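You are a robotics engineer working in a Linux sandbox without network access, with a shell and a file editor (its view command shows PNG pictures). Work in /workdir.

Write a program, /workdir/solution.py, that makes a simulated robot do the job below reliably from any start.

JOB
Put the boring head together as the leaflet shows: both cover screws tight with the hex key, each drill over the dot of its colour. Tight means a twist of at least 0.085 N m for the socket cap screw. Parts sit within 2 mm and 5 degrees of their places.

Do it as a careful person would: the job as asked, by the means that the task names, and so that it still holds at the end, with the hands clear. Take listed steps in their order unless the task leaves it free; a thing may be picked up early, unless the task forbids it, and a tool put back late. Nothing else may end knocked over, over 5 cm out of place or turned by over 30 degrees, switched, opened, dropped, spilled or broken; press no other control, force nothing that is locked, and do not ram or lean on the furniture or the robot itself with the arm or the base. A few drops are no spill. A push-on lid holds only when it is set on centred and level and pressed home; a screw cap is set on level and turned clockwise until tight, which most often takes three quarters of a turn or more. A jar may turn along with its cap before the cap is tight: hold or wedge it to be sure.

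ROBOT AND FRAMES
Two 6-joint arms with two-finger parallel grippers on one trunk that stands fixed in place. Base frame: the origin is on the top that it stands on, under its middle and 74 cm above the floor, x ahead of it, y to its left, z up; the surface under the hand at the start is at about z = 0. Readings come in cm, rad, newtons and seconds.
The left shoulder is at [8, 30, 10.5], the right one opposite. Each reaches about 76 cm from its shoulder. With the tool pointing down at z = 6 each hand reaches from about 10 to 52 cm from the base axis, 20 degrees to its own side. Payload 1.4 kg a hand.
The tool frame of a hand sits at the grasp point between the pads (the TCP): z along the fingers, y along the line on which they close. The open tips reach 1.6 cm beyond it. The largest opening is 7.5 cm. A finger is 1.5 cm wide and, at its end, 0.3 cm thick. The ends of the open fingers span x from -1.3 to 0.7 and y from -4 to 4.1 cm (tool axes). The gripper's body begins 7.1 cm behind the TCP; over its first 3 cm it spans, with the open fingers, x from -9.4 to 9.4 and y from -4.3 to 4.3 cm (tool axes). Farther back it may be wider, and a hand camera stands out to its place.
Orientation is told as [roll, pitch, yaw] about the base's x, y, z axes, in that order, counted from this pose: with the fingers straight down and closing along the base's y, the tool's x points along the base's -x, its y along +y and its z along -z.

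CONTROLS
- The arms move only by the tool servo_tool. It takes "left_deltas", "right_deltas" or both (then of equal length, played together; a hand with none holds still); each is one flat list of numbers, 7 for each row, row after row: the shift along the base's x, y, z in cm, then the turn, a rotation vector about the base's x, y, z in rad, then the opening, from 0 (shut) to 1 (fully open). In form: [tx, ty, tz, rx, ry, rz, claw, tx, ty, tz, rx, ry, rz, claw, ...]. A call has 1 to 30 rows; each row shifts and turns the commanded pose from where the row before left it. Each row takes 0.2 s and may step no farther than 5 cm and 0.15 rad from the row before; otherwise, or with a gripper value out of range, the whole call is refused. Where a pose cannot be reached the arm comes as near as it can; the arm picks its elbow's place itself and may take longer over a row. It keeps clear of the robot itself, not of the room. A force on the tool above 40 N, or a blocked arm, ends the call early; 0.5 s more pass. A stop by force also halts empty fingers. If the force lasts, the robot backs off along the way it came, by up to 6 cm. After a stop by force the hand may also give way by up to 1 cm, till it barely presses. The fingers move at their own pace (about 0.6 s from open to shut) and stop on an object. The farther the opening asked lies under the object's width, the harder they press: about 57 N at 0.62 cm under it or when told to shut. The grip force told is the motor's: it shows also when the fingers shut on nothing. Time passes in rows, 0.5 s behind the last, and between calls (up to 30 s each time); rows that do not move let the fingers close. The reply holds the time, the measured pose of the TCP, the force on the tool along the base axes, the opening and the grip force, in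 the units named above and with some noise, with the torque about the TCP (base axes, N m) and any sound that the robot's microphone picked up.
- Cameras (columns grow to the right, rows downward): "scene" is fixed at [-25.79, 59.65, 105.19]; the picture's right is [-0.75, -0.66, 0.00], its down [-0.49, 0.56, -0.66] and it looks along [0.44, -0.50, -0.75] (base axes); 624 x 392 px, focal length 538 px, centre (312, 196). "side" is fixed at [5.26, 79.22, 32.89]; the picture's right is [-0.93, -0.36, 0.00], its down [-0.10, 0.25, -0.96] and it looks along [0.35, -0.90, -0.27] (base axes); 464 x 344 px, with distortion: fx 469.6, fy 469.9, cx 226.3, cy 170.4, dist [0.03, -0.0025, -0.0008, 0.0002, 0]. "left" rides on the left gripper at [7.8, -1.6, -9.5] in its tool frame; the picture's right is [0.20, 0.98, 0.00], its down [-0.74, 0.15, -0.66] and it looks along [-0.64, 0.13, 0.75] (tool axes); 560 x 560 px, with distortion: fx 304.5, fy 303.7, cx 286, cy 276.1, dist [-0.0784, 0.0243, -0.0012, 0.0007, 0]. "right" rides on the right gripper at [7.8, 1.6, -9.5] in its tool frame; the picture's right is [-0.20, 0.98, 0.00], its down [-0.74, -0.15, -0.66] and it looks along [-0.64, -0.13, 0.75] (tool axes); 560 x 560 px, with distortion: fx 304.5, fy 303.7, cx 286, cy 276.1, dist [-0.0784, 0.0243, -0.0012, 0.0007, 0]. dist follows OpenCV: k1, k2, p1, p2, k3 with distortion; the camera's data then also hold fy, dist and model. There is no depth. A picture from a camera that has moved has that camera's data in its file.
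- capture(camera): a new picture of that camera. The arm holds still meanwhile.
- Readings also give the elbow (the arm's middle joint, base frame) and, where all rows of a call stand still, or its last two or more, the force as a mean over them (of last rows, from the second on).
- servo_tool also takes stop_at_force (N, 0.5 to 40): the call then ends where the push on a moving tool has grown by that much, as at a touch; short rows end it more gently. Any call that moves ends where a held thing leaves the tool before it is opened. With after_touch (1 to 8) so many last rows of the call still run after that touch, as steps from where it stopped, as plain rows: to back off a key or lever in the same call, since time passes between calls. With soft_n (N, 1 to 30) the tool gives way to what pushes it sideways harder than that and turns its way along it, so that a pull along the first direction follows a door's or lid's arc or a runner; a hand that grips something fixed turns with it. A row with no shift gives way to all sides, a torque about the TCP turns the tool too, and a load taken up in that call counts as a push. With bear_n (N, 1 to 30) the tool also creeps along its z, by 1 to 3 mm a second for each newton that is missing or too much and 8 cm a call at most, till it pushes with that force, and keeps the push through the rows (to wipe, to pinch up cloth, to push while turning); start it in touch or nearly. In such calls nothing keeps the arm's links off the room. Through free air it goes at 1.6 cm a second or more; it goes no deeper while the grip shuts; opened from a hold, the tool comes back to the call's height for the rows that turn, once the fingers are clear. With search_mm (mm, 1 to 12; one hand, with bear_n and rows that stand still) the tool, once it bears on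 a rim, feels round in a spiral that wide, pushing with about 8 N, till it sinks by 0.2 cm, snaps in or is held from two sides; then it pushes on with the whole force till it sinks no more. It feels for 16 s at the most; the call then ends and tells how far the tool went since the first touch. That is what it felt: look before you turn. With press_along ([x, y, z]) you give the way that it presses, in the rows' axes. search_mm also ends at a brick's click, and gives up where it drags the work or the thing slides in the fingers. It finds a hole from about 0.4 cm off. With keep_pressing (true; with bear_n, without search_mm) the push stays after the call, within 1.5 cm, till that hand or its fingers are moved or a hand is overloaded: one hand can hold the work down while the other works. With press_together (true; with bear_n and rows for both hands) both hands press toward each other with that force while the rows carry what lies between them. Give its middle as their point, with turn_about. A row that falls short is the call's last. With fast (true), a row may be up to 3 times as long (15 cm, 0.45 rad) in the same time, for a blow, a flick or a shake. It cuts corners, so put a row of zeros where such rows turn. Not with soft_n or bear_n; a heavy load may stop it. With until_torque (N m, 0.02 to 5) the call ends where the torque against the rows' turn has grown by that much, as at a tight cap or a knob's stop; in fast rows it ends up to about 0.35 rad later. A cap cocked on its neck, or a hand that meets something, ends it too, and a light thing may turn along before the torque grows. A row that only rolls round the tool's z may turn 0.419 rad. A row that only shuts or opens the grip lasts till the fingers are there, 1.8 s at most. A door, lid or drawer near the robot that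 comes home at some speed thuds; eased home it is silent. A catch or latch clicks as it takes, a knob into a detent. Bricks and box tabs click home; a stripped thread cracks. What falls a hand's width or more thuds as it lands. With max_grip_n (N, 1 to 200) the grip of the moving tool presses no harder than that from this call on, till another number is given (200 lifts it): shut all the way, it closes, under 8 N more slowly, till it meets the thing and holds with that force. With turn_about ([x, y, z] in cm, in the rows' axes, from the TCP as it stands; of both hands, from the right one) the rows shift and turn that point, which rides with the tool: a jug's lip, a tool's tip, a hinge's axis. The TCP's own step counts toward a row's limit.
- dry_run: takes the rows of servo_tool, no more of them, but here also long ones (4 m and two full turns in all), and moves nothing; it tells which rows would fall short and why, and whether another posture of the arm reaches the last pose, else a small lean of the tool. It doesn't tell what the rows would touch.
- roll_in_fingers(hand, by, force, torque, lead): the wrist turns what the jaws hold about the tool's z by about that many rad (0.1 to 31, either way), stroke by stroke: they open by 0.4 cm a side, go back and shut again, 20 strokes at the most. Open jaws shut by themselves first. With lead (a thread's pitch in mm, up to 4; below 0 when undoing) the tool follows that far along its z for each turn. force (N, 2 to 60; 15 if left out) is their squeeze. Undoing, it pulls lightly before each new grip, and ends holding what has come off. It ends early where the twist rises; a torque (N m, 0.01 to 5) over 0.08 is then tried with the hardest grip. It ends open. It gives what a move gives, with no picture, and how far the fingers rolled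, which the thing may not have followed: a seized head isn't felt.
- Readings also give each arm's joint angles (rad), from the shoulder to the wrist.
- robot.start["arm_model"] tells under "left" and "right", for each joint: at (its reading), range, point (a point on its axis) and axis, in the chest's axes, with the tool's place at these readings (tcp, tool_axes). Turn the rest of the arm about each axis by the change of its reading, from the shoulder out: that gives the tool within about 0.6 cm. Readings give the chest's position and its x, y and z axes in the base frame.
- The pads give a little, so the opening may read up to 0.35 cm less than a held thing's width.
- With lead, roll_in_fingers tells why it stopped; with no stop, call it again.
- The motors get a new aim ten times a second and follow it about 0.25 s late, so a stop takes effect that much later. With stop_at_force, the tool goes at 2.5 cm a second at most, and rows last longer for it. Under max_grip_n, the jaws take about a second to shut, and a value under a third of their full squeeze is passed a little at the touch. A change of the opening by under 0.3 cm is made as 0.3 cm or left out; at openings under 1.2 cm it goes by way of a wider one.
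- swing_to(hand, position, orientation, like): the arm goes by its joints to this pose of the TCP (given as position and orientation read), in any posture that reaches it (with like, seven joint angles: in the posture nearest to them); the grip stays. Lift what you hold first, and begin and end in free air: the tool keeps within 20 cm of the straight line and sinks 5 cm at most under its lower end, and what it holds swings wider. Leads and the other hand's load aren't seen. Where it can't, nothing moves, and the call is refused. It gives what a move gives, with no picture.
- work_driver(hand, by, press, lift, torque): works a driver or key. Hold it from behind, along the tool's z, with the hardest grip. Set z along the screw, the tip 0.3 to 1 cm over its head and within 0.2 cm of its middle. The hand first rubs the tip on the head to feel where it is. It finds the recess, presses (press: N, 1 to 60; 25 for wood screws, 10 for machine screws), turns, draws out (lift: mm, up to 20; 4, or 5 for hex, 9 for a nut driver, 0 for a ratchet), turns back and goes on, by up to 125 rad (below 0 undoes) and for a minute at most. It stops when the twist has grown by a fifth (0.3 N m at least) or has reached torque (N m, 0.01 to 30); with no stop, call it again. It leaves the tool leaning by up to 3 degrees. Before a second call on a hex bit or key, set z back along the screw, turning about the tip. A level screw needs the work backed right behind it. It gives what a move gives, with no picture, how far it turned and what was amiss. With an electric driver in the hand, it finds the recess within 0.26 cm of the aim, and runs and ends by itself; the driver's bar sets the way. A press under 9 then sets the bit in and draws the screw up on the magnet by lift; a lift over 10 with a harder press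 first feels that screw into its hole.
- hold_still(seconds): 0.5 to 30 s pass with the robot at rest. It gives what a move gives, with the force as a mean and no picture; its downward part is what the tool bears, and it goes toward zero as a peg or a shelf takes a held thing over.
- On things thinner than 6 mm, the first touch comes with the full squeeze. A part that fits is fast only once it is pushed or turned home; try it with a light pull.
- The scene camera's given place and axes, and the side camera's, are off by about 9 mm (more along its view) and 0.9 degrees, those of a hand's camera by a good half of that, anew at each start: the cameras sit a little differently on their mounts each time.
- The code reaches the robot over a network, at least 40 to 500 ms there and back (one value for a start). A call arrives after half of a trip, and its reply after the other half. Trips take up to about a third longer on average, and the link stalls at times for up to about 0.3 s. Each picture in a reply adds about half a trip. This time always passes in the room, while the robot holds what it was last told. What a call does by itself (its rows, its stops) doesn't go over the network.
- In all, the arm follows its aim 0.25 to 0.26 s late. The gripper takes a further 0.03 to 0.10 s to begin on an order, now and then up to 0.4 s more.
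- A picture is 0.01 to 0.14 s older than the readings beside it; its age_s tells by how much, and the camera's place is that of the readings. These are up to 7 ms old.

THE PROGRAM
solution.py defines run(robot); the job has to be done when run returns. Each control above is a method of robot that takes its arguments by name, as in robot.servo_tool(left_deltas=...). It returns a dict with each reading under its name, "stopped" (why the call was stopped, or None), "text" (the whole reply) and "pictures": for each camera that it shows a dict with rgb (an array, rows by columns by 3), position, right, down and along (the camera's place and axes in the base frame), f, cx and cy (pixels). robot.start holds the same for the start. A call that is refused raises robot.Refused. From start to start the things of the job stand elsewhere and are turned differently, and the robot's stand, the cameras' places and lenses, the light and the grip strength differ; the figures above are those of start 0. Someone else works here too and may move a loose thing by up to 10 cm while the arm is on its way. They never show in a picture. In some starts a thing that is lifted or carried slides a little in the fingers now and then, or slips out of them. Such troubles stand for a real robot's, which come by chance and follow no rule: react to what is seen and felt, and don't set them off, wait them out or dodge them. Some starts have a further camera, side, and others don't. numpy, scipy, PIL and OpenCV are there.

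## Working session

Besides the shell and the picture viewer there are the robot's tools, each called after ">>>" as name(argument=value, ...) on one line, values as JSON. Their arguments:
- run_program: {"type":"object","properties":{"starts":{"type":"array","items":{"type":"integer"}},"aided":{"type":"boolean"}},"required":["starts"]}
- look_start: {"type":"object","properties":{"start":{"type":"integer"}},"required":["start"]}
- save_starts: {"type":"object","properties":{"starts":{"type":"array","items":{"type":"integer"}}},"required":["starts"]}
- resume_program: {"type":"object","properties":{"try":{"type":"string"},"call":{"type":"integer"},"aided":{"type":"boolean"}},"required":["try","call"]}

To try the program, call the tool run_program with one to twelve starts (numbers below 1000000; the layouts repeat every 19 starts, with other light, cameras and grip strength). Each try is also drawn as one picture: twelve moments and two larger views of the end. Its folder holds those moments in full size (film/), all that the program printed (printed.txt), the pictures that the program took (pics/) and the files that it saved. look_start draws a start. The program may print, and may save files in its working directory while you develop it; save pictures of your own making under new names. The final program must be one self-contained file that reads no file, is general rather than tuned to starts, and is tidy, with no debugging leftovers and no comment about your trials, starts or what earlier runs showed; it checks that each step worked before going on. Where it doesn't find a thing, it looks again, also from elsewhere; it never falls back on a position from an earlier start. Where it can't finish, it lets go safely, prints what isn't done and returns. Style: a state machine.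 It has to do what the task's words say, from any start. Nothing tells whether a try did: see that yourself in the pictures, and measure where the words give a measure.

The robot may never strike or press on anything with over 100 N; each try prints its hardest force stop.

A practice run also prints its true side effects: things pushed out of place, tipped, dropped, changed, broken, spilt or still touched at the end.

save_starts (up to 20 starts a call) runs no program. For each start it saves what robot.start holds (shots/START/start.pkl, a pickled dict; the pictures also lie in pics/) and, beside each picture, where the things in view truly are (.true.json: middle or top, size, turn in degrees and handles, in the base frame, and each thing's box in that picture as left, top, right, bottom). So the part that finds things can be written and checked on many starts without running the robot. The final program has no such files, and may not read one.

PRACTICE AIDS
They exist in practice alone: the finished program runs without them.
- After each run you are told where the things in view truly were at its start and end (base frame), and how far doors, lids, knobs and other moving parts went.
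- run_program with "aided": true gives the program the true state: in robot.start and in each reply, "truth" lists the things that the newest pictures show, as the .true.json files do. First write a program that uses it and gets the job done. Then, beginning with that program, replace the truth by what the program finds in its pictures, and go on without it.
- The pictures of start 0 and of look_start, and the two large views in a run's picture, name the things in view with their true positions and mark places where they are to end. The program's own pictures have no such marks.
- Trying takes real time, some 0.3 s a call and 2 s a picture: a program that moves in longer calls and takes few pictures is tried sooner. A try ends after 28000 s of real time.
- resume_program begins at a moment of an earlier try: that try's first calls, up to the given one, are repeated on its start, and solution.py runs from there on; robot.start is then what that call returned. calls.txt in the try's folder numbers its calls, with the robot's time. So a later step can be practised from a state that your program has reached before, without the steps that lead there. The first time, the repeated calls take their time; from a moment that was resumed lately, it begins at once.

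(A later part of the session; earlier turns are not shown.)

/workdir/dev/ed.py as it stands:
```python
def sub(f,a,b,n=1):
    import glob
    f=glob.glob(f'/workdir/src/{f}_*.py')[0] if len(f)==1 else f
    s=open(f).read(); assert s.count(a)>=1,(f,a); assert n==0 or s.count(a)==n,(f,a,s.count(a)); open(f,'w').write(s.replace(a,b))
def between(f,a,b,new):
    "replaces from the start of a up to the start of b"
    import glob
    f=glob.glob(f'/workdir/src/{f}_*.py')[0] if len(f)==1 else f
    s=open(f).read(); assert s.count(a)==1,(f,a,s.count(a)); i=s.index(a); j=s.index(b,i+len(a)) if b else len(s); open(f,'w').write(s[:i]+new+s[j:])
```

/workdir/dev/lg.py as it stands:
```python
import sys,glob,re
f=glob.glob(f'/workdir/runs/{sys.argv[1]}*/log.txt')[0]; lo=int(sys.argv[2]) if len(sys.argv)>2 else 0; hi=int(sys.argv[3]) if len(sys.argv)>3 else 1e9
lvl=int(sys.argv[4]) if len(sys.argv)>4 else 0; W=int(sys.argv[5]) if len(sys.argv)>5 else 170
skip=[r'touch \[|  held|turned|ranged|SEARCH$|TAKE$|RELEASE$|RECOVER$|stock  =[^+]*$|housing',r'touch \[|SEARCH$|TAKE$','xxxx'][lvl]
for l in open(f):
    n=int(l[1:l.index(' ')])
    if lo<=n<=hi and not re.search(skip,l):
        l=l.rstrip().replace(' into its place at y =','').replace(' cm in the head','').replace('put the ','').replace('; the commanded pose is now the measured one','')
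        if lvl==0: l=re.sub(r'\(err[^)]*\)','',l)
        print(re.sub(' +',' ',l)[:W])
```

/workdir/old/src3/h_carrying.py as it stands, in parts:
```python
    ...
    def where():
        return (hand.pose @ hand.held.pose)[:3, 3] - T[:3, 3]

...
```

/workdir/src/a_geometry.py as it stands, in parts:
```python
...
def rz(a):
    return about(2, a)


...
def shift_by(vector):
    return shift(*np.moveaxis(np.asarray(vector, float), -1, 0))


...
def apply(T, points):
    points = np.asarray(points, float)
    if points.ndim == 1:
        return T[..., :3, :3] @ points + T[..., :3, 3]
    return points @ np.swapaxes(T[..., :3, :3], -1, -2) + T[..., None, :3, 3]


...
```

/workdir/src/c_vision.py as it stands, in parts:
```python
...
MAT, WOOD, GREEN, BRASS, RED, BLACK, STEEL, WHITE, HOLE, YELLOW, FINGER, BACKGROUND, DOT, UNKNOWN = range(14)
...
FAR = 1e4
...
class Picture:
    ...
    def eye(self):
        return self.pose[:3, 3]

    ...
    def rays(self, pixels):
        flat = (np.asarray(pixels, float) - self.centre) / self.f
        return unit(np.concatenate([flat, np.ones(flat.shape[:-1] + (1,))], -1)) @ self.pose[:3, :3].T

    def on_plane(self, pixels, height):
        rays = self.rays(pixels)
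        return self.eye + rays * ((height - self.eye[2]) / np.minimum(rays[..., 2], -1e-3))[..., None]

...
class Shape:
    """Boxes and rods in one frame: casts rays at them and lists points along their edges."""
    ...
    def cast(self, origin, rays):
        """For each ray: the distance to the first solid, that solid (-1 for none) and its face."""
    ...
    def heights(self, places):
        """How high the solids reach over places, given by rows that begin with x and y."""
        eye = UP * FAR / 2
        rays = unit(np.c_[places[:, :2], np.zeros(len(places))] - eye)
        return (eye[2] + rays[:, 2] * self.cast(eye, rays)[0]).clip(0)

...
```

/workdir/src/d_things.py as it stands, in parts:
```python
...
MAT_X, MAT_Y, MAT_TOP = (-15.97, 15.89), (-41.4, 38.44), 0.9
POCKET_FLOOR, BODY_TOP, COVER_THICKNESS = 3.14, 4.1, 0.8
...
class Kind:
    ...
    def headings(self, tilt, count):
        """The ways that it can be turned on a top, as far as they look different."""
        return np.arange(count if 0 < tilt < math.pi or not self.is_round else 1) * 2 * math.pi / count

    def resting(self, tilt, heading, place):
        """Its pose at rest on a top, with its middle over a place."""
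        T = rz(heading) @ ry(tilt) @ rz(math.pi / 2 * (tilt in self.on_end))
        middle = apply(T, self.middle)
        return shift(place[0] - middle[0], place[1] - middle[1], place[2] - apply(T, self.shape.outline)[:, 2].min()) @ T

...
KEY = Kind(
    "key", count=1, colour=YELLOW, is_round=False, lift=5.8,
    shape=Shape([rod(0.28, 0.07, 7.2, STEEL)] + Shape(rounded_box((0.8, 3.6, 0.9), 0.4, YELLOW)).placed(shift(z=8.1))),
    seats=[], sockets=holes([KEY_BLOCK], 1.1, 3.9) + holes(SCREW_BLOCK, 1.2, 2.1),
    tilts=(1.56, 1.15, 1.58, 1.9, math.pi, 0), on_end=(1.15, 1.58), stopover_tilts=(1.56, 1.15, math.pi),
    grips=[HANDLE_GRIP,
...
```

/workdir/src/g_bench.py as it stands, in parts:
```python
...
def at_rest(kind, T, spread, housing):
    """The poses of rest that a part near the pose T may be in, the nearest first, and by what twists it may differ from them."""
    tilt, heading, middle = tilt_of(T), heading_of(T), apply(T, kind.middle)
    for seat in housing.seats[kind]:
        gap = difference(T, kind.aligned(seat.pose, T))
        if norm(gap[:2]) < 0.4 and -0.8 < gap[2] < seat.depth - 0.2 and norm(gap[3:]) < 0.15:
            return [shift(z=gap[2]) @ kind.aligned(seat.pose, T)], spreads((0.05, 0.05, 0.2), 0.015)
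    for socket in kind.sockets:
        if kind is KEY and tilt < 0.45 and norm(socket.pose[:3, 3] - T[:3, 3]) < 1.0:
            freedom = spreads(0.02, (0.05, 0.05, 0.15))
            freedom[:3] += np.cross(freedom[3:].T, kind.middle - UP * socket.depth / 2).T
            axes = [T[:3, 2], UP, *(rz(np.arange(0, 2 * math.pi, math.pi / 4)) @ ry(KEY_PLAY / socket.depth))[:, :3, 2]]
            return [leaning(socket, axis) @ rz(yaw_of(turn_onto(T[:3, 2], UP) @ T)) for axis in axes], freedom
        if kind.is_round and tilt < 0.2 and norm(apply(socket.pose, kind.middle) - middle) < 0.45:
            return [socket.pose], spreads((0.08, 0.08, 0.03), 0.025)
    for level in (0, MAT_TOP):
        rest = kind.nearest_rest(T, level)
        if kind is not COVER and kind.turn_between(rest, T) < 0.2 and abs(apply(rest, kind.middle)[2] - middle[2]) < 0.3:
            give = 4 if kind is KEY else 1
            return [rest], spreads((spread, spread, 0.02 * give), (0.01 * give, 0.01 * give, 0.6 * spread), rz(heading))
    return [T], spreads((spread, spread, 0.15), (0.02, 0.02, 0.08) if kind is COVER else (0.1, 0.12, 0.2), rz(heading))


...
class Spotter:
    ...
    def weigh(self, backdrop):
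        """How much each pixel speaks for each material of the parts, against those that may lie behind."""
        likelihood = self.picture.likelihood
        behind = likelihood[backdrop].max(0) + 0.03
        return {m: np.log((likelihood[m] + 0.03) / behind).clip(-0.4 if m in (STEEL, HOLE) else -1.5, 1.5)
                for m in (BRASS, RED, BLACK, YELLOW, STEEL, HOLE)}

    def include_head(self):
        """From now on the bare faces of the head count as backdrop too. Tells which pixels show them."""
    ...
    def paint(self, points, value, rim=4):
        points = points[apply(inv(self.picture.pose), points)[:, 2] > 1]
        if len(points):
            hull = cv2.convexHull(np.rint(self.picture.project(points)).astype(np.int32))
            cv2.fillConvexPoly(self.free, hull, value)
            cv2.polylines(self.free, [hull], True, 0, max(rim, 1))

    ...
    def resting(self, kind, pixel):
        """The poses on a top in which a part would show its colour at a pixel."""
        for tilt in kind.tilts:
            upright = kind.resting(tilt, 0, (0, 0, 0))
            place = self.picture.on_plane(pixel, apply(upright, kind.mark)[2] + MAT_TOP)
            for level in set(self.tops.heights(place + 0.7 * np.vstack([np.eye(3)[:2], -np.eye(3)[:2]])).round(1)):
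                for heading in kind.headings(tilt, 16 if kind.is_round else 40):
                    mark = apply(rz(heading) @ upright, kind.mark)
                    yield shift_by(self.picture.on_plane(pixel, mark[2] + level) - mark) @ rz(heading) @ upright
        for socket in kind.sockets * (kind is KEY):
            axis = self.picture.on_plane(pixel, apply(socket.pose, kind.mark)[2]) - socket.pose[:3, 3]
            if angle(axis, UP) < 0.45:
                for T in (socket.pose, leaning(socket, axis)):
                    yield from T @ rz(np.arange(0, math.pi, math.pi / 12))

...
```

View /workdir/v/m.png

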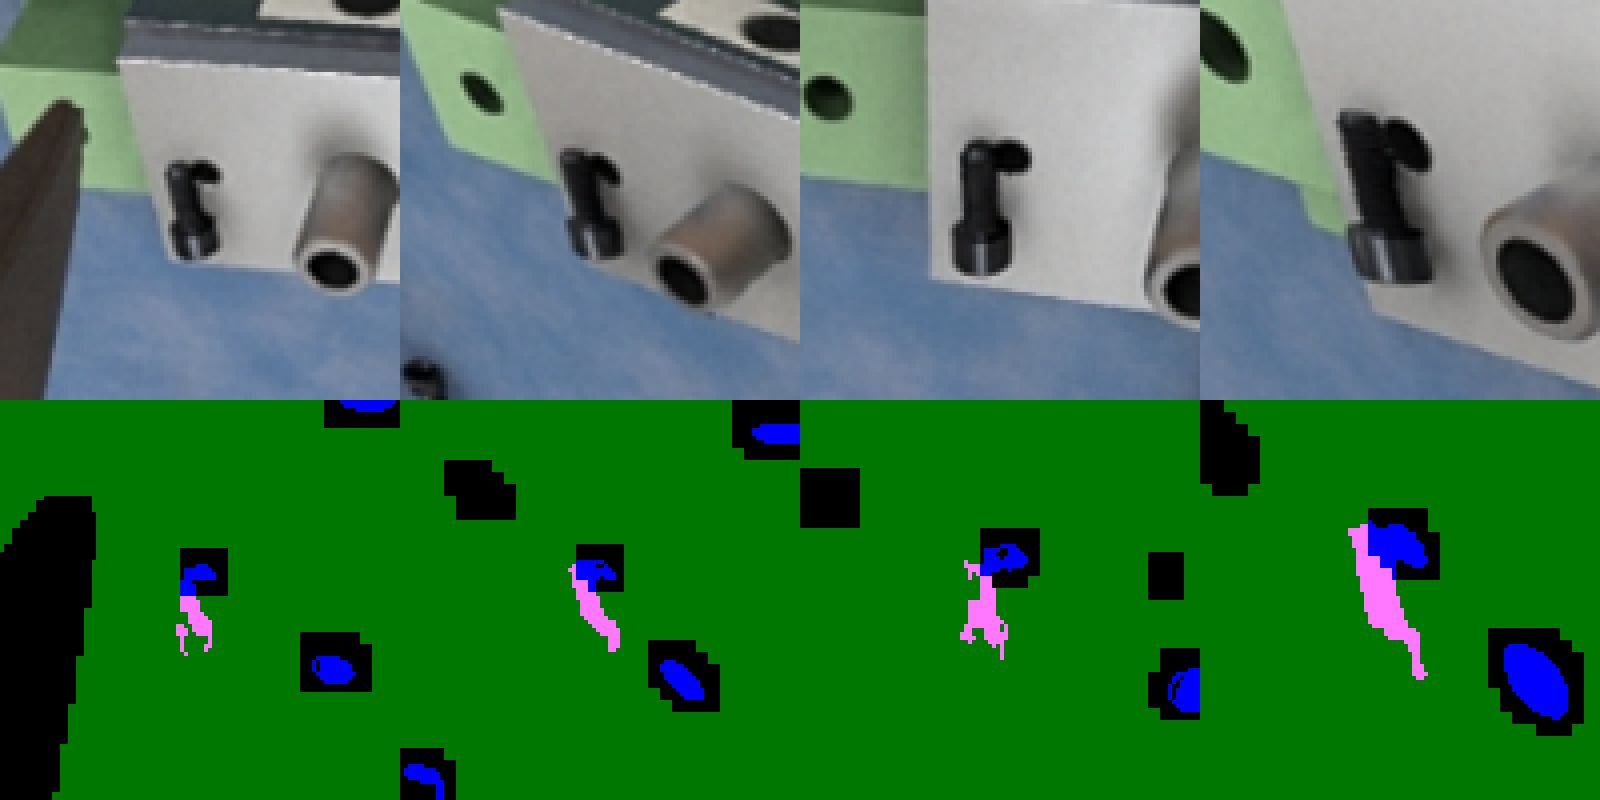

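```bash
cd /workdir/dev; cat > /tmp/t2.py <<'E'
from ed import *
between('g','    def include_head(self):','    def paint(','''    def include_head(self):
        """From now on the bare faces of the head count as backdrop too. Tells which pixels show them.

        Its sides may look as dark as a black part, while the cover's top is bright.
        """
        picture, known, plain = self.picture, Shape(self.known), [MAT, WOOD, WHITE, STEEL, GREEN]
        rows, cols = self.free.shape
        grid = np.moveaxis(np.mgrid[1.5:rows:3, 1.5:cols:3][::-1], 0, -1)
        _, solid, face = (a.reshape(grid.shape[:2]) for a in known.cast(picture.eye, picture.rays(grid.reshape(-1, 2))))

        def enlarged(mask):
            return cv2.resize(cv2.erode(mask.astype(np.uint8), np.ones((3, 3))), (cols, rows), interpolation=cv2.INTER_NEAREST)

        was_free, is_top = self.free, enlarged(face == 2)
        self.evidence = {m: np.where(is_top * (m == BLACK), self.evidence[m], other) for m, other in self.weigh(plain).items()}
        self.free = enlarged(np.isin(known.materials[solid], plain)) * (picture.sight >= FAR)
        return self.free > was_free

''')
E
PYTHONPATH=$PYTHONPATH:. python /tmp/t2.py; PYTHONPATH=$PYTHONPATH:. python /tmp/a.py 040_start116 92 93 94 95 96 97; python lg.py 038_start85 0 10000 0 190 | grep -A8 "CHAOS screw"; python lg.py 038_start86 0 10000 0 190 | grep -A8 "CHAOS screw"
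```

```text
92 True ['screw[ 13.4 -23.4   1.3]t80', 'screw[  0.7 -11.5   5.3]t80']
 blob [266.45 272.93] 132 [  1.09 -11.53   5.3 ] 1.00 1.00
    resting 161 [3.35 -13.40 1.55] t40.1 h45 -> [3.35 -13.40 1.55] t40.1 h45 s0.00 n0 st0.0 room0.05
    resting 155 [3.84 -13.64 1.05] t40.1 h45 -> [3.84 -13.64 1.05] t40.1 h45 s0.00 n0 st0.0 room-0.09
    resting 147 [3.51 -13.39 1.05] t40.1 h22 -> [3.51 -13.39 1.05] t40.1 h22 s0.00 n0 st0.0 room-0.22
    propped 163 [0.18 -11.59 4.92] t20.1 h90 -> [-0.02 -11.71 4.96] t28.1 h60 s0.78 n53 st2.2 room0.01
    propped 162 [0.03 -11.56 4.92] t20.1 h68 -> [-0.04 -11.71 4.97] t28.2 h59 s0.80 n54 st1.3 room0.03
    propped 161 [-0.50 -11.50 5.17] t80.2 h0 -> [-0.33 -11.58 5.27] t83.1 h4 s0.79 n62 st0.9 room0.12
 blob [461.93 310.41] 27 [3.17 4.54 5.3 ] 1.00 1.00
93 True ['screw[ 13.4 -23.4   1.3]t80', 'screw[  0.7 -11.5   5.3]t80']
 blob [114.83 155.25] 154 [  0.97 -11.47   5.3 ] 1.00 1.00
    resting 179 [2.59 -14.71 1.66] t80.2 h0 -> [2.58 -14.69 1.65] t80.9 h2 s0.00 n0 st0.3 room0.01
    resting 168 [3.59 -14.92 1.55] t40.1 h90 -> [3.60 -14.86 1.54] t41.4 h90 s0.00 n0 st0.4 room0.05
    resting 168 [2.96 -14.86 1.55] t40.1 h68 -> [2.98 -14.78 1.53] t40.9 h68 s0.85 n2 st0.5 room0.03
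    propped 193 [-0.29 -11.55 5.04] t60.2 h22 -> [-0.10 -11.81 4.96] t54.2 h39 s0.79 n43 st1.6 room-0.04
    propped 188 [-0.41 -11.44 5.13] t80.2 h0 -> [-0.29 -11.58 5.20] t81.9 h5 s0.79 n56 st0.8 room0.08
    propped 184 [0.11 -11.58 5.03] t40.1 h68 -> [-0.09 -11.68 5.08] t46.2 h55 s0.76 n54 st1.4 room0.08
94 True ['screw[ 13.4 -23.4   1.3]t80', 'screw[  0.7 -11.5   5.3]t80']
 blob [ 82.9  216.49] 91 [  1.13 -11.49   5.3 ] 1.00 1.00
    resting 111 [4.34 -15.76 1.05] t40.1 h68 -> [4.30 -15.83 1.05] t40.1 h68 s0.86 n1 st0.3 room0.05
    resting 106 [4.64 -15.82 1.05] t40.1 h90 -> [4.59 -15.80 1.05] t40.1 h91 s0.84 n2 st0.3 room0.05
    resting 105 [4.28 -15.69 1.16] t80.2 h0 -> [4.33 -15.81 1.17] t80.2 h-4 s0.83 n3 st0.9 room0.02
 blob [306.93 237.25] 44 [-5.59 11.55  5.3 ] 1.00 1.00
    resting 79 [-5.16 10.36 4.96] t80.2 h90 -> [-5.34 10.40 4.91] t71.7 h65 s0.16 n55 st2.7 room1.00
95 True ['screw[ 13.4 -23.4   1.3]t80', 'screw[  0.7 -11.5   5.3]t80']
 blob [339.25 292.92] 126 [  1.02 -11.51   5.3 ] 1.00 1.00
    resting 150 [3.92 -14.83 1.05] t40.1 h68 -> [3.92 -14.83 1.05] t40.1 h68 s0.00 n0 st0.0 room-0.09
    resting 146 [3.44 -14.44 1.55] t40.1 h68 -> [3.44 -14.44 1.55] t40.1 h68 s0.00 n0 st0.0 room0.05
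    resting 145 [3.60 -14.59 1.16] t80.2 h0 -> [3.60 -14.59 1.16] t80.2 h0 s0.00 n0 st0.0 room-0.12
    propped 142 [-0.45 -11.63 5.06] t60.2 h22 -> [-0.28 -11.69 5.05] t60.8 h23 s0.76 n47 st0.7 room0.02
    propped 140 [0.37 -11.88 4.90] t40.1 h90 -> [0.07 -11.83 4.88] t40.6 h60 s0.81 n54 st2.3 room-0.11
    propped 140 [0.83 -11.82 4.90] t40.1 h112 -> [0.36 -11.88 4.82] t38.1 h73 s0.82 n51 st3.0 room-0.16
96 True ['screw[ 13.4 -23.4   1.3]t80', 'screw[  0.7 -11.5   5.3]t80']
 blob [359.7  217.02] 254 [  0.96 -11.54   5.3 ] 1.00 1.00
    resting 306 [2.63 -12.45 1.55] t40.1 h22 -> [2.63 -12.45 1.55] t40.1 h22 s0.00 n0 st0.0 room-0.27
    resting 287 [3.22 -12.56 1.05] t40.1 h22 -> [3.22 -12.56 1.05] t40.1 h22 s0.00 n0 st0.0 room-0.22
    resting 267 [2.67 -12.28 1.66] t80.2 h0 -> [2.67 -12.28 1.66] t80.2 h0 s0.00 n0 st0.0 room-0.21
    propped 338 [-0.34 -11.51 5.65] t100.3 h0 -> [-0.38 -11.60 5.36] t85.1 h5 s0.75 n71 st2.3 room0.16
    propped 307 [-0.09 -11.68 4.87] t20.1 h45 -> [0.01 -11.71 4.90] t22.4 h46 s0.77 n62 st1.1 room-0.03
    propped 300 [-0.18 -11.55 5.04] t80.2 h0 -> [-0.17 -11.66 5.07] t82.2 h5 s0.78 n68 st0.6 room-0.06
97 True ['screw[ 13.4 -23.4   1.3]t80', 'screw[  0.7 -11.5   5.3]t80']
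 blob [103.01 108.22] 358 [  0.81 -11.44   5.3 ] 1.00 1.00
    resting 376 [1.58 -14.62 1.66] t80.2 h23 -> [1.58 -14.62 1.66] t80.2 h23 s0.00 n0 st0.0 room-0.07
    resting 374 [1.66 -14.16 1.66] t80.2 h0 -> [1.66 -14.16 1.66] t80.2 h0 s0.00 n0 st0.0 room0.02
    resting 369 [2.39 -14.41 1.55] t40.1 h68 -> [2.39 -14.41 1.55] t40.1 h68 s0.00 n0 st0.0 room0.05
    propped 406 [-0.44 -11.35 5.21] t80.2 h0 -> [-0.32 -11.52 5.24] t80.2 h5 s0.83 n56 st0.7 room0.12
    propped 397 [-0.32 -11.61 5.00] t60.2 h22 -> [-0.16 -11.71 4.99] t58.9 h24 s0.83 n54 st0.7 room-0.04
    propped 396 [1.59 -11.18 5.63] t100.3 h180 -> [1.62 -11.10 5.56] t98.8 h-175 s0.67 n52 st0.8 room-0.02
#258 p63 324s CHAOS screw [-2.18 -8.53 8.66] t0.4 h100
#267 p65 335s stock +screw[-1.3 -9.4 5.5]t59
#267 p65 335s PLAN screw -11.2 | screw[-1.3 -9.4 5.5]t59 l g1.7 lean23 c5.4 @[0.00 -11.20 4.00] t0.0 h0
#290 p71 366s look left no kit fit s0.77 n928
#298 p72 375s PLAN screw 11.2 | screw[-9.5 14.4 1.3]t80 l g1.7 lean83 c1.4 @[-12.28 12.29 1.16] t80.2 h-135 > l g1.7 lean-60 c2.8 @[0.00 11.20 4.00] t0.0 h0
#316 p78 398s PLAN screw 11.2 | screw[-13.1 11.6 1.3]t80 l g1.7 lean-60 c2.9 @[0.00 11.20 4.00] t0.0 h0
#326 p81 417s CHAOS screw [0.29 9.60 10.43] t1.2 h-71
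#347 p87 442s stock +screw[1. 9.8 5.3]t87
#347 p87 442s PLAN screw 11.2 | screw[1. 9.8 5.3]t87 l g1.7 lean-90 c1.8 @[-12.97 12.57 1.16] t80.2 h-90 > l g1.7 lean-60 c2.8 @[0.00 11.20 4.00] t0.0 h0
#351 p88 453s stock +screw[ 0.8 10.1 5.7]t34 -screw[1. 9.8 5.3]t87
#351 p88 453s TROUBLE take the screw is not as it was
#353 p89 456s PLAN screw 11.2 | screw[ 0.9 10.1 5.7]t42 l g1.7 lean38 c2.6 @[0.00 11.20 4.00] t0.0 h0
#376 p95 479s PLAN screw 11.2 | screw[-0. 10.8 5.3]t2 l g1.7 lean-7 c0.2 @[0.00 11.20 4.00] t0.0 h0
#382 p97 488s stock -screw[-0. 10.8 5.3]t2
#382 p97 488s TROUBLE take the screw is not as it was
#393 p98 652s CHAOS screw [-2.13 11.87 10.81] t0.6 h-161
#425 p107 709s stock +screw[ 0.4 14.2 2. ]t143(FALSE?)
#425 p107 709s push screw[ 0.4 14.2 2. ]t143 left [2.65 14.65 3.17] t154.2 h-135 [-5.5 0. 0. ] 0.02751910191856427
#425 p107 709s NUDGE
#443 p109 734s stock +screw[-8. 10.6 1.3]t80
#443 p109 734s PLAN screw 11.2 | screw[-8. 10.6 1.3]t80 l g1.7 lean-90 c3.0 @[-12.28 -11.71 1.16] t80.2 h-135 > l g1.7 lean-60 c3.9 @[0.01 11.32 4.00] t0.0 h0
#460 p115 762s PLAN screw 11.2 | screw[-13. -12.4 1.3]t80 l g1.7 lean-60 c4.0 @[0.01 11.32 4.00] t0.0 h0
#470 p118 785s CHAOS screw [-0.57 9.97 10.25] t0.7 h-31
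#565 p146 977s stock +index pin[-13.4 20.7 3.2]t161 -index pin[-13.4 20.4 3.3]t1
#568 p147 981s stock +index pin[-13.4 20.4 3.3]t1 -index pin[-13.4 20.7 3.2]t161
#624 p164 1102s GIVE_UP
#626 p165 1105s INSPECT
#629 p166 1110s INSPECT
#632 p167 1116s INSPECT
#635 p168 1120s FINISH
```

```bash
cd /workdir/dev; cat > /tmp/t3.py <<'E'
from ed import *
between('g','''        for tilt in kind.tilts:
            upright = kind.resting''','''        for socket in kind.sockets * (kind is KEY):''','''        ray = self.picture.rays([pixel])
        behind = max(self.picture.eye[2] + ray[0, 2] * self.tops.cast(self.picture.eye, ray)[0][0], 0)     # the height of what shows there
        for tilt in kind.tilts:
            upright, around = kind.resting(tilt, 0, (0, 0, 0)), 0.7 * np.vstack([np.eye(3)[:2], -np.eye(3)[:2]])
            height = apply(upright, kind.mark)[2]
            levels = self.tops.heights(np.vstack([self.picture.on_plane(pixel, height + top) + around for top in (MAT_TOP, behind)]))
            for level in set(levels[levels + height > behind - 1].round(1)):
                for heading in kind.headings(tilt, 16 if kind.is_round else 40):
                    mark = apply(rz(heading) @ upright, kind.mark)
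                    yield shift_by(self.picture.on_plane(pixel, mark[2] + level) - mark) @ rz(heading) @ upright
''')
sub('g','for level in (0, MAT_TOP):','for level in (0, MAT_TOP, BODY_TOP + COVER_THICKNESS):')
E
PYTHONPATH=$PYTHONPATH:. python /tmp/t3.py; PYTHONPATH=$PYTHONPATH:. python /tmp/a.py 040_start116 92 93 94 95 96 97 | grep -v propped; S=-1 PYTHONPATH=$PYTHONPATH:. python /tmp/a.py 038_start85 82 83 84 85 86 87 88 89 | grep -v propped
```

```text
92 True ['screw[ 13.4 -23.4   1.3]t80', 'screw[  0.7 -11.5   5.3]t80']
 blob [266.45 272.93] 132 [  1.09 -11.53   5.3 ] 1.00 1.00
    resting 161 [-0.49 -11.50 5.16] t80.2 h0 -> [-0.27 -11.63 5.17] t80.3 h5 s0.78 n62 st1.1 room0.05
    resting 144 [-0.61 -11.52 5.05] t40.1 h22 -> [-0.27 -11.64 5.05] t40.1 h30 s0.69 n54 st1.5 room0.07
    resting 134 [-0.84 -11.05 5.05] t40.1 h0 -> [-0.36 -11.64 5.05] t40.1 h29 s0.72 n48 st3.9 room0.07
 blob [461.93 310.41] 27 [3.17 4.54 5.3 ] 1.00 1.00
93 True ['screw[ 13.4 -23.4   1.3]t80', 'screw[  0.7 -11.5   5.3]t80']
 blob [114.83 155.25] 154 [  0.97 -11.47   5.3 ] 1.00 1.00
    resting 197 [-0.44 -11.41 5.16] t80.2 h0 -> [-0.27 -11.58 5.17] t80.3 h5 s0.77 n59 st1.0 room0.05
    resting 182 [0.09 -11.56 5.05] t40.1 h68 -> [-0.04 -11.60 5.06] t41.0 h60 s0.71 n58 st1.8 room0.08
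    resting 175 [0.39 -11.62 5.05] t40.1 h90 -> [0.18 -11.67 5.05] t40.8 h70 s0.71 n57 st2.6 room0.08
94 True ['screw[ 13.4 -23.4   1.3]t80', 'screw[  0.7 -11.5   5.3]t80']
 blob [ 82.9  216.49] 91 [  1.13 -11.49   5.3 ] 1.00 1.00
    resting 104 [-0.46 -11.25 5.16] t80.2 h0 -> [-0.30 -11.60 5.17] t80.2 h6 s0.76 n46 st1.4 room0.05
    resting 103 [-0.31 -11.33 5.05] t40.1 h45 -> [-0.14 -11.52 5.05] t40.8 h62 s0.75 n56 st2.4 room0.08
    resting 102 [1.99 -11.70 5.16] t80.2 h158 -> [1.72 -12.12 5.16] t79.9 h144 s0.61 n39 st1.9 room0.05
 blob [306.93 237.25] 44 [-5.59 11.55  5.3 ] 1.00 1.00
    resting 79 [-5.16 10.36 4.96] t80.2 h90 -> [-4.63 10.23 5.17] t80.2 h82 s0.32 n46 st2.9 room1.00
95 True ['screw[ 13.4 -23.4   1.3]t80', 'screw[  0.7 -11.5   5.3]t80']
 blob [339.25 292.92] 126 [  1.02 -11.51   5.3 ] 1.00 1.00
    resting 151 [-0.08 -11.70 5.05] t40.1 h68 -> [-0.07 -11.70 5.05] t40.2 h61 s0.79 n59 st0.8 room0.07
    resting 146 [-0.33 -11.53 5.05] t40.1 h45 -> [-0.11 -11.68 5.05] t40.2 h58 s0.77 n62 st1.6 room0.07
    resting 142 [0.22 -11.76 5.05] t40.1 h90 -> [-0.04 -11.71 5.05] t40.1 h64 s0.81 n56 st3.0 room0.07
96 True ['screw[ 13.4 -23.4   1.3]t80', 'screw[  0.7 -11.5   5.3]t80']
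 blob [359.7  217.02] 254 [  0.96 -11.54   5.3 ] 1.00 1.00
    resting 291 [-0.32 -11.69 5.05] t40.1 h22 -> [-0.22 -11.64 5.05] t40.3 h19 s0.66 n60 st0.7 room0.07
    resting 290 [-0.28 -11.52 5.16] t80.2 h0 -> [-0.27 -11.64 5.17] t80.3 h6 s0.78 n72 st0.7 room0.04
    resting 264 [-0.54 -11.39 5.05] t40.1 h0 -> [-0.27 -11.62 5.05] t40.2 h17 s0.68 n63 st2.2 room0.07
97 True ['screw[ 13.4 -23.4   1.3]t80', 'screw[  0.7 -11.5   5.3]t80']
 blob [103.01 108.22] 358 [  0.81 -11.44   5.3 ] 1.00 1.00
    resting 404 [-0.42 -11.39 5.16] t80.2 h0 -> [-0.28 -11.57 5.16] t80.2 h5 s0.82 n57 st0.9 room0.04
    resting 384 [-0.10 -11.46 5.05] t40.1 h45 -> [0.02 -11.63 5.06] t41.3 h51 s0.63 n61 st2.2 room0.09
    resting 372 [1.79 -11.39 5.16] t80.2 h180 -> [1.72 -11.40 5.17] t80.5 h171 s0.58 n61 st1.3 room0.06
82 True ['screw[0.2 9.5 5.9]t0', 'screw[  0.  -11.2   5. ]t0']
 blob [366.54  28.95] 560 [2.37 9.25 5.3 ] 1.00 0.26
    resting 560 [7.53 9.47 1.05] t40.1 h-113 -> [7.90 9.52 1.05] t40.0 h-129 s0.47 n39 st2.2 room0.05
    resting 472 [7.88 9.57 1.16] t80.2 h-67 -> [8.00 9.45 1.17] t80.1 h-54 s0.36 n62 st2.0 room0.03
    resting 440 [9.50 9.31 1.16] t80.2 h-135 -> [9.85 9.09 1.17] t80.3 h-143 s0.41 n58 st1.5 room0.03
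83 True ['screw[0.2 9.5 5.9]t0', 'screw[  0.  -11.2   5. ]t0']
 blob [403.96 259.75] 93 [1.08 9.87 5.3 ] 1.00 1.00
    resting 73 [1.46 9.98 4.95] t40.1 h-158 -> [1.40 9.97 5.05] t40.1 h-159 s0.82 n25 st0.3 room0.13
84 True ['screw[0.2 9.5 5.9]t0', 'screw[  0.  -11.2   5. ]t0']
 blob [315.35 292.56] 54 [1.4  9.62 5.3 ] 1.00 1.00
    resting 44 [1.54 9.57 4.95] t40.1 h180 -> [1.54 9.56 5.05] t40.1 h-179 s0.85 n18 st0.2 room0.13
85 True ['screw[0.2 9.5 5.9]t0', 'screw[  0.  -11.2   5. ]t0']
 blob [319.1  169.45] 58 [0.46 9.55 5.3 ] 1.00 1.00
86 True ['screw[0.2 9.5 5.9]t0', 'screw[  0.  -11.2   5. ]t0']
 blob [236.81 226.21] 89 [1.24 9.48 5.3 ] 1.00 1.00
    resting 62 [1.46 9.50 4.95] t40.1 h180 -> [1.50 9.49 5.05] t40.1 h179 s0.84 n26 st0.2 room0.13
87 True ['screw[0.2 9.5 5.9]t0', 'screw[  0.  -11.2   5. ]t0']
 blob [527.26 271.73] 501 [-5.06 10.04  5.3 ] 1.00 1.00
 blob [491.91 318.41] 144 [1.27 9.95 5.3 ] 1.00 0.99
    resting 185 [0.21 9.52 5.06] t80.2 h23 -> [0.10 9.45 5.16] t80.3 h23 s0.75 n57 st0.5 room0.09
    resting 178 [-0.12 9.37 4.95] t40.1 h22 -> [-0.07 9.36 5.04] t39.9 h25 s0.69 n72 st0.5 room0.12
    resting 130 [1.48 9.96 4.95] t40.1 h-158 -> [1.51 10.01 5.05] t40.1 h-157 s0.82 n26 st0.3 room0.13
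88 True ['screw[0.2 9.5 5.9]t0', 'screw[  0.  -11.2   5. ]t0']
 blob [309.17 209.35] 162 [1.11 9.   5.3 ] 1.00 1.00
 blob [338.21 216.02] 127 [ 0.6 10.3  5.3] 1.00 1.00
    resting 299 [1.40 8.89 5.06] t80.2 h112 -> [1.34 8.52 5.16] t80.3 h109 s0.52 n22 st1.4 room-0.13
    resting 285 [1.44 9.31 4.95] t40.1 h158 -> [1.42 9.24 5.05] t40.2 h161 s0.58 n39 st0.6 room0.03
    resting 281 [1.62 9.14 5.06] t80.2 h135 -> [1.61 8.77 5.17] t80.6 h129 s0.45 n28 st1.6 room-0.16
89 True ['screw[0.2 9.5 5.9]t0', 'screw[  0.  -11.2   5. ]t0']
 blob [320.39 201.03] 456 [0.48 9.19 5.3 ] 1.00 1.00
    resting 461 [1.75 8.75 5.06] t80.2 h158 -> [1.59 8.49 5.17] t80.4 h156 s0.49 n24 st1.2 room-0.12
    resting 454 [-0.11 9.59 4.95] t40.1 h-45 -> [0.18 9.64 5.04] t40.0 h-62 s0.45 n30 st2.1 room-0.23
    resting 439 [2.01 8.93 4.36] t80.2 h158 -> [1.98 8.94 4.42] t83.2 h161 s0.43 n4 st0.6 room-0.39
```

```bash
cd /workdir/dev; S=-0.85 PYTHONPATH=$PYTHONPATH:. python /tmp/a.py 038_start85 83 86 87 89 >/dev/null
```

```text
(no output)
```

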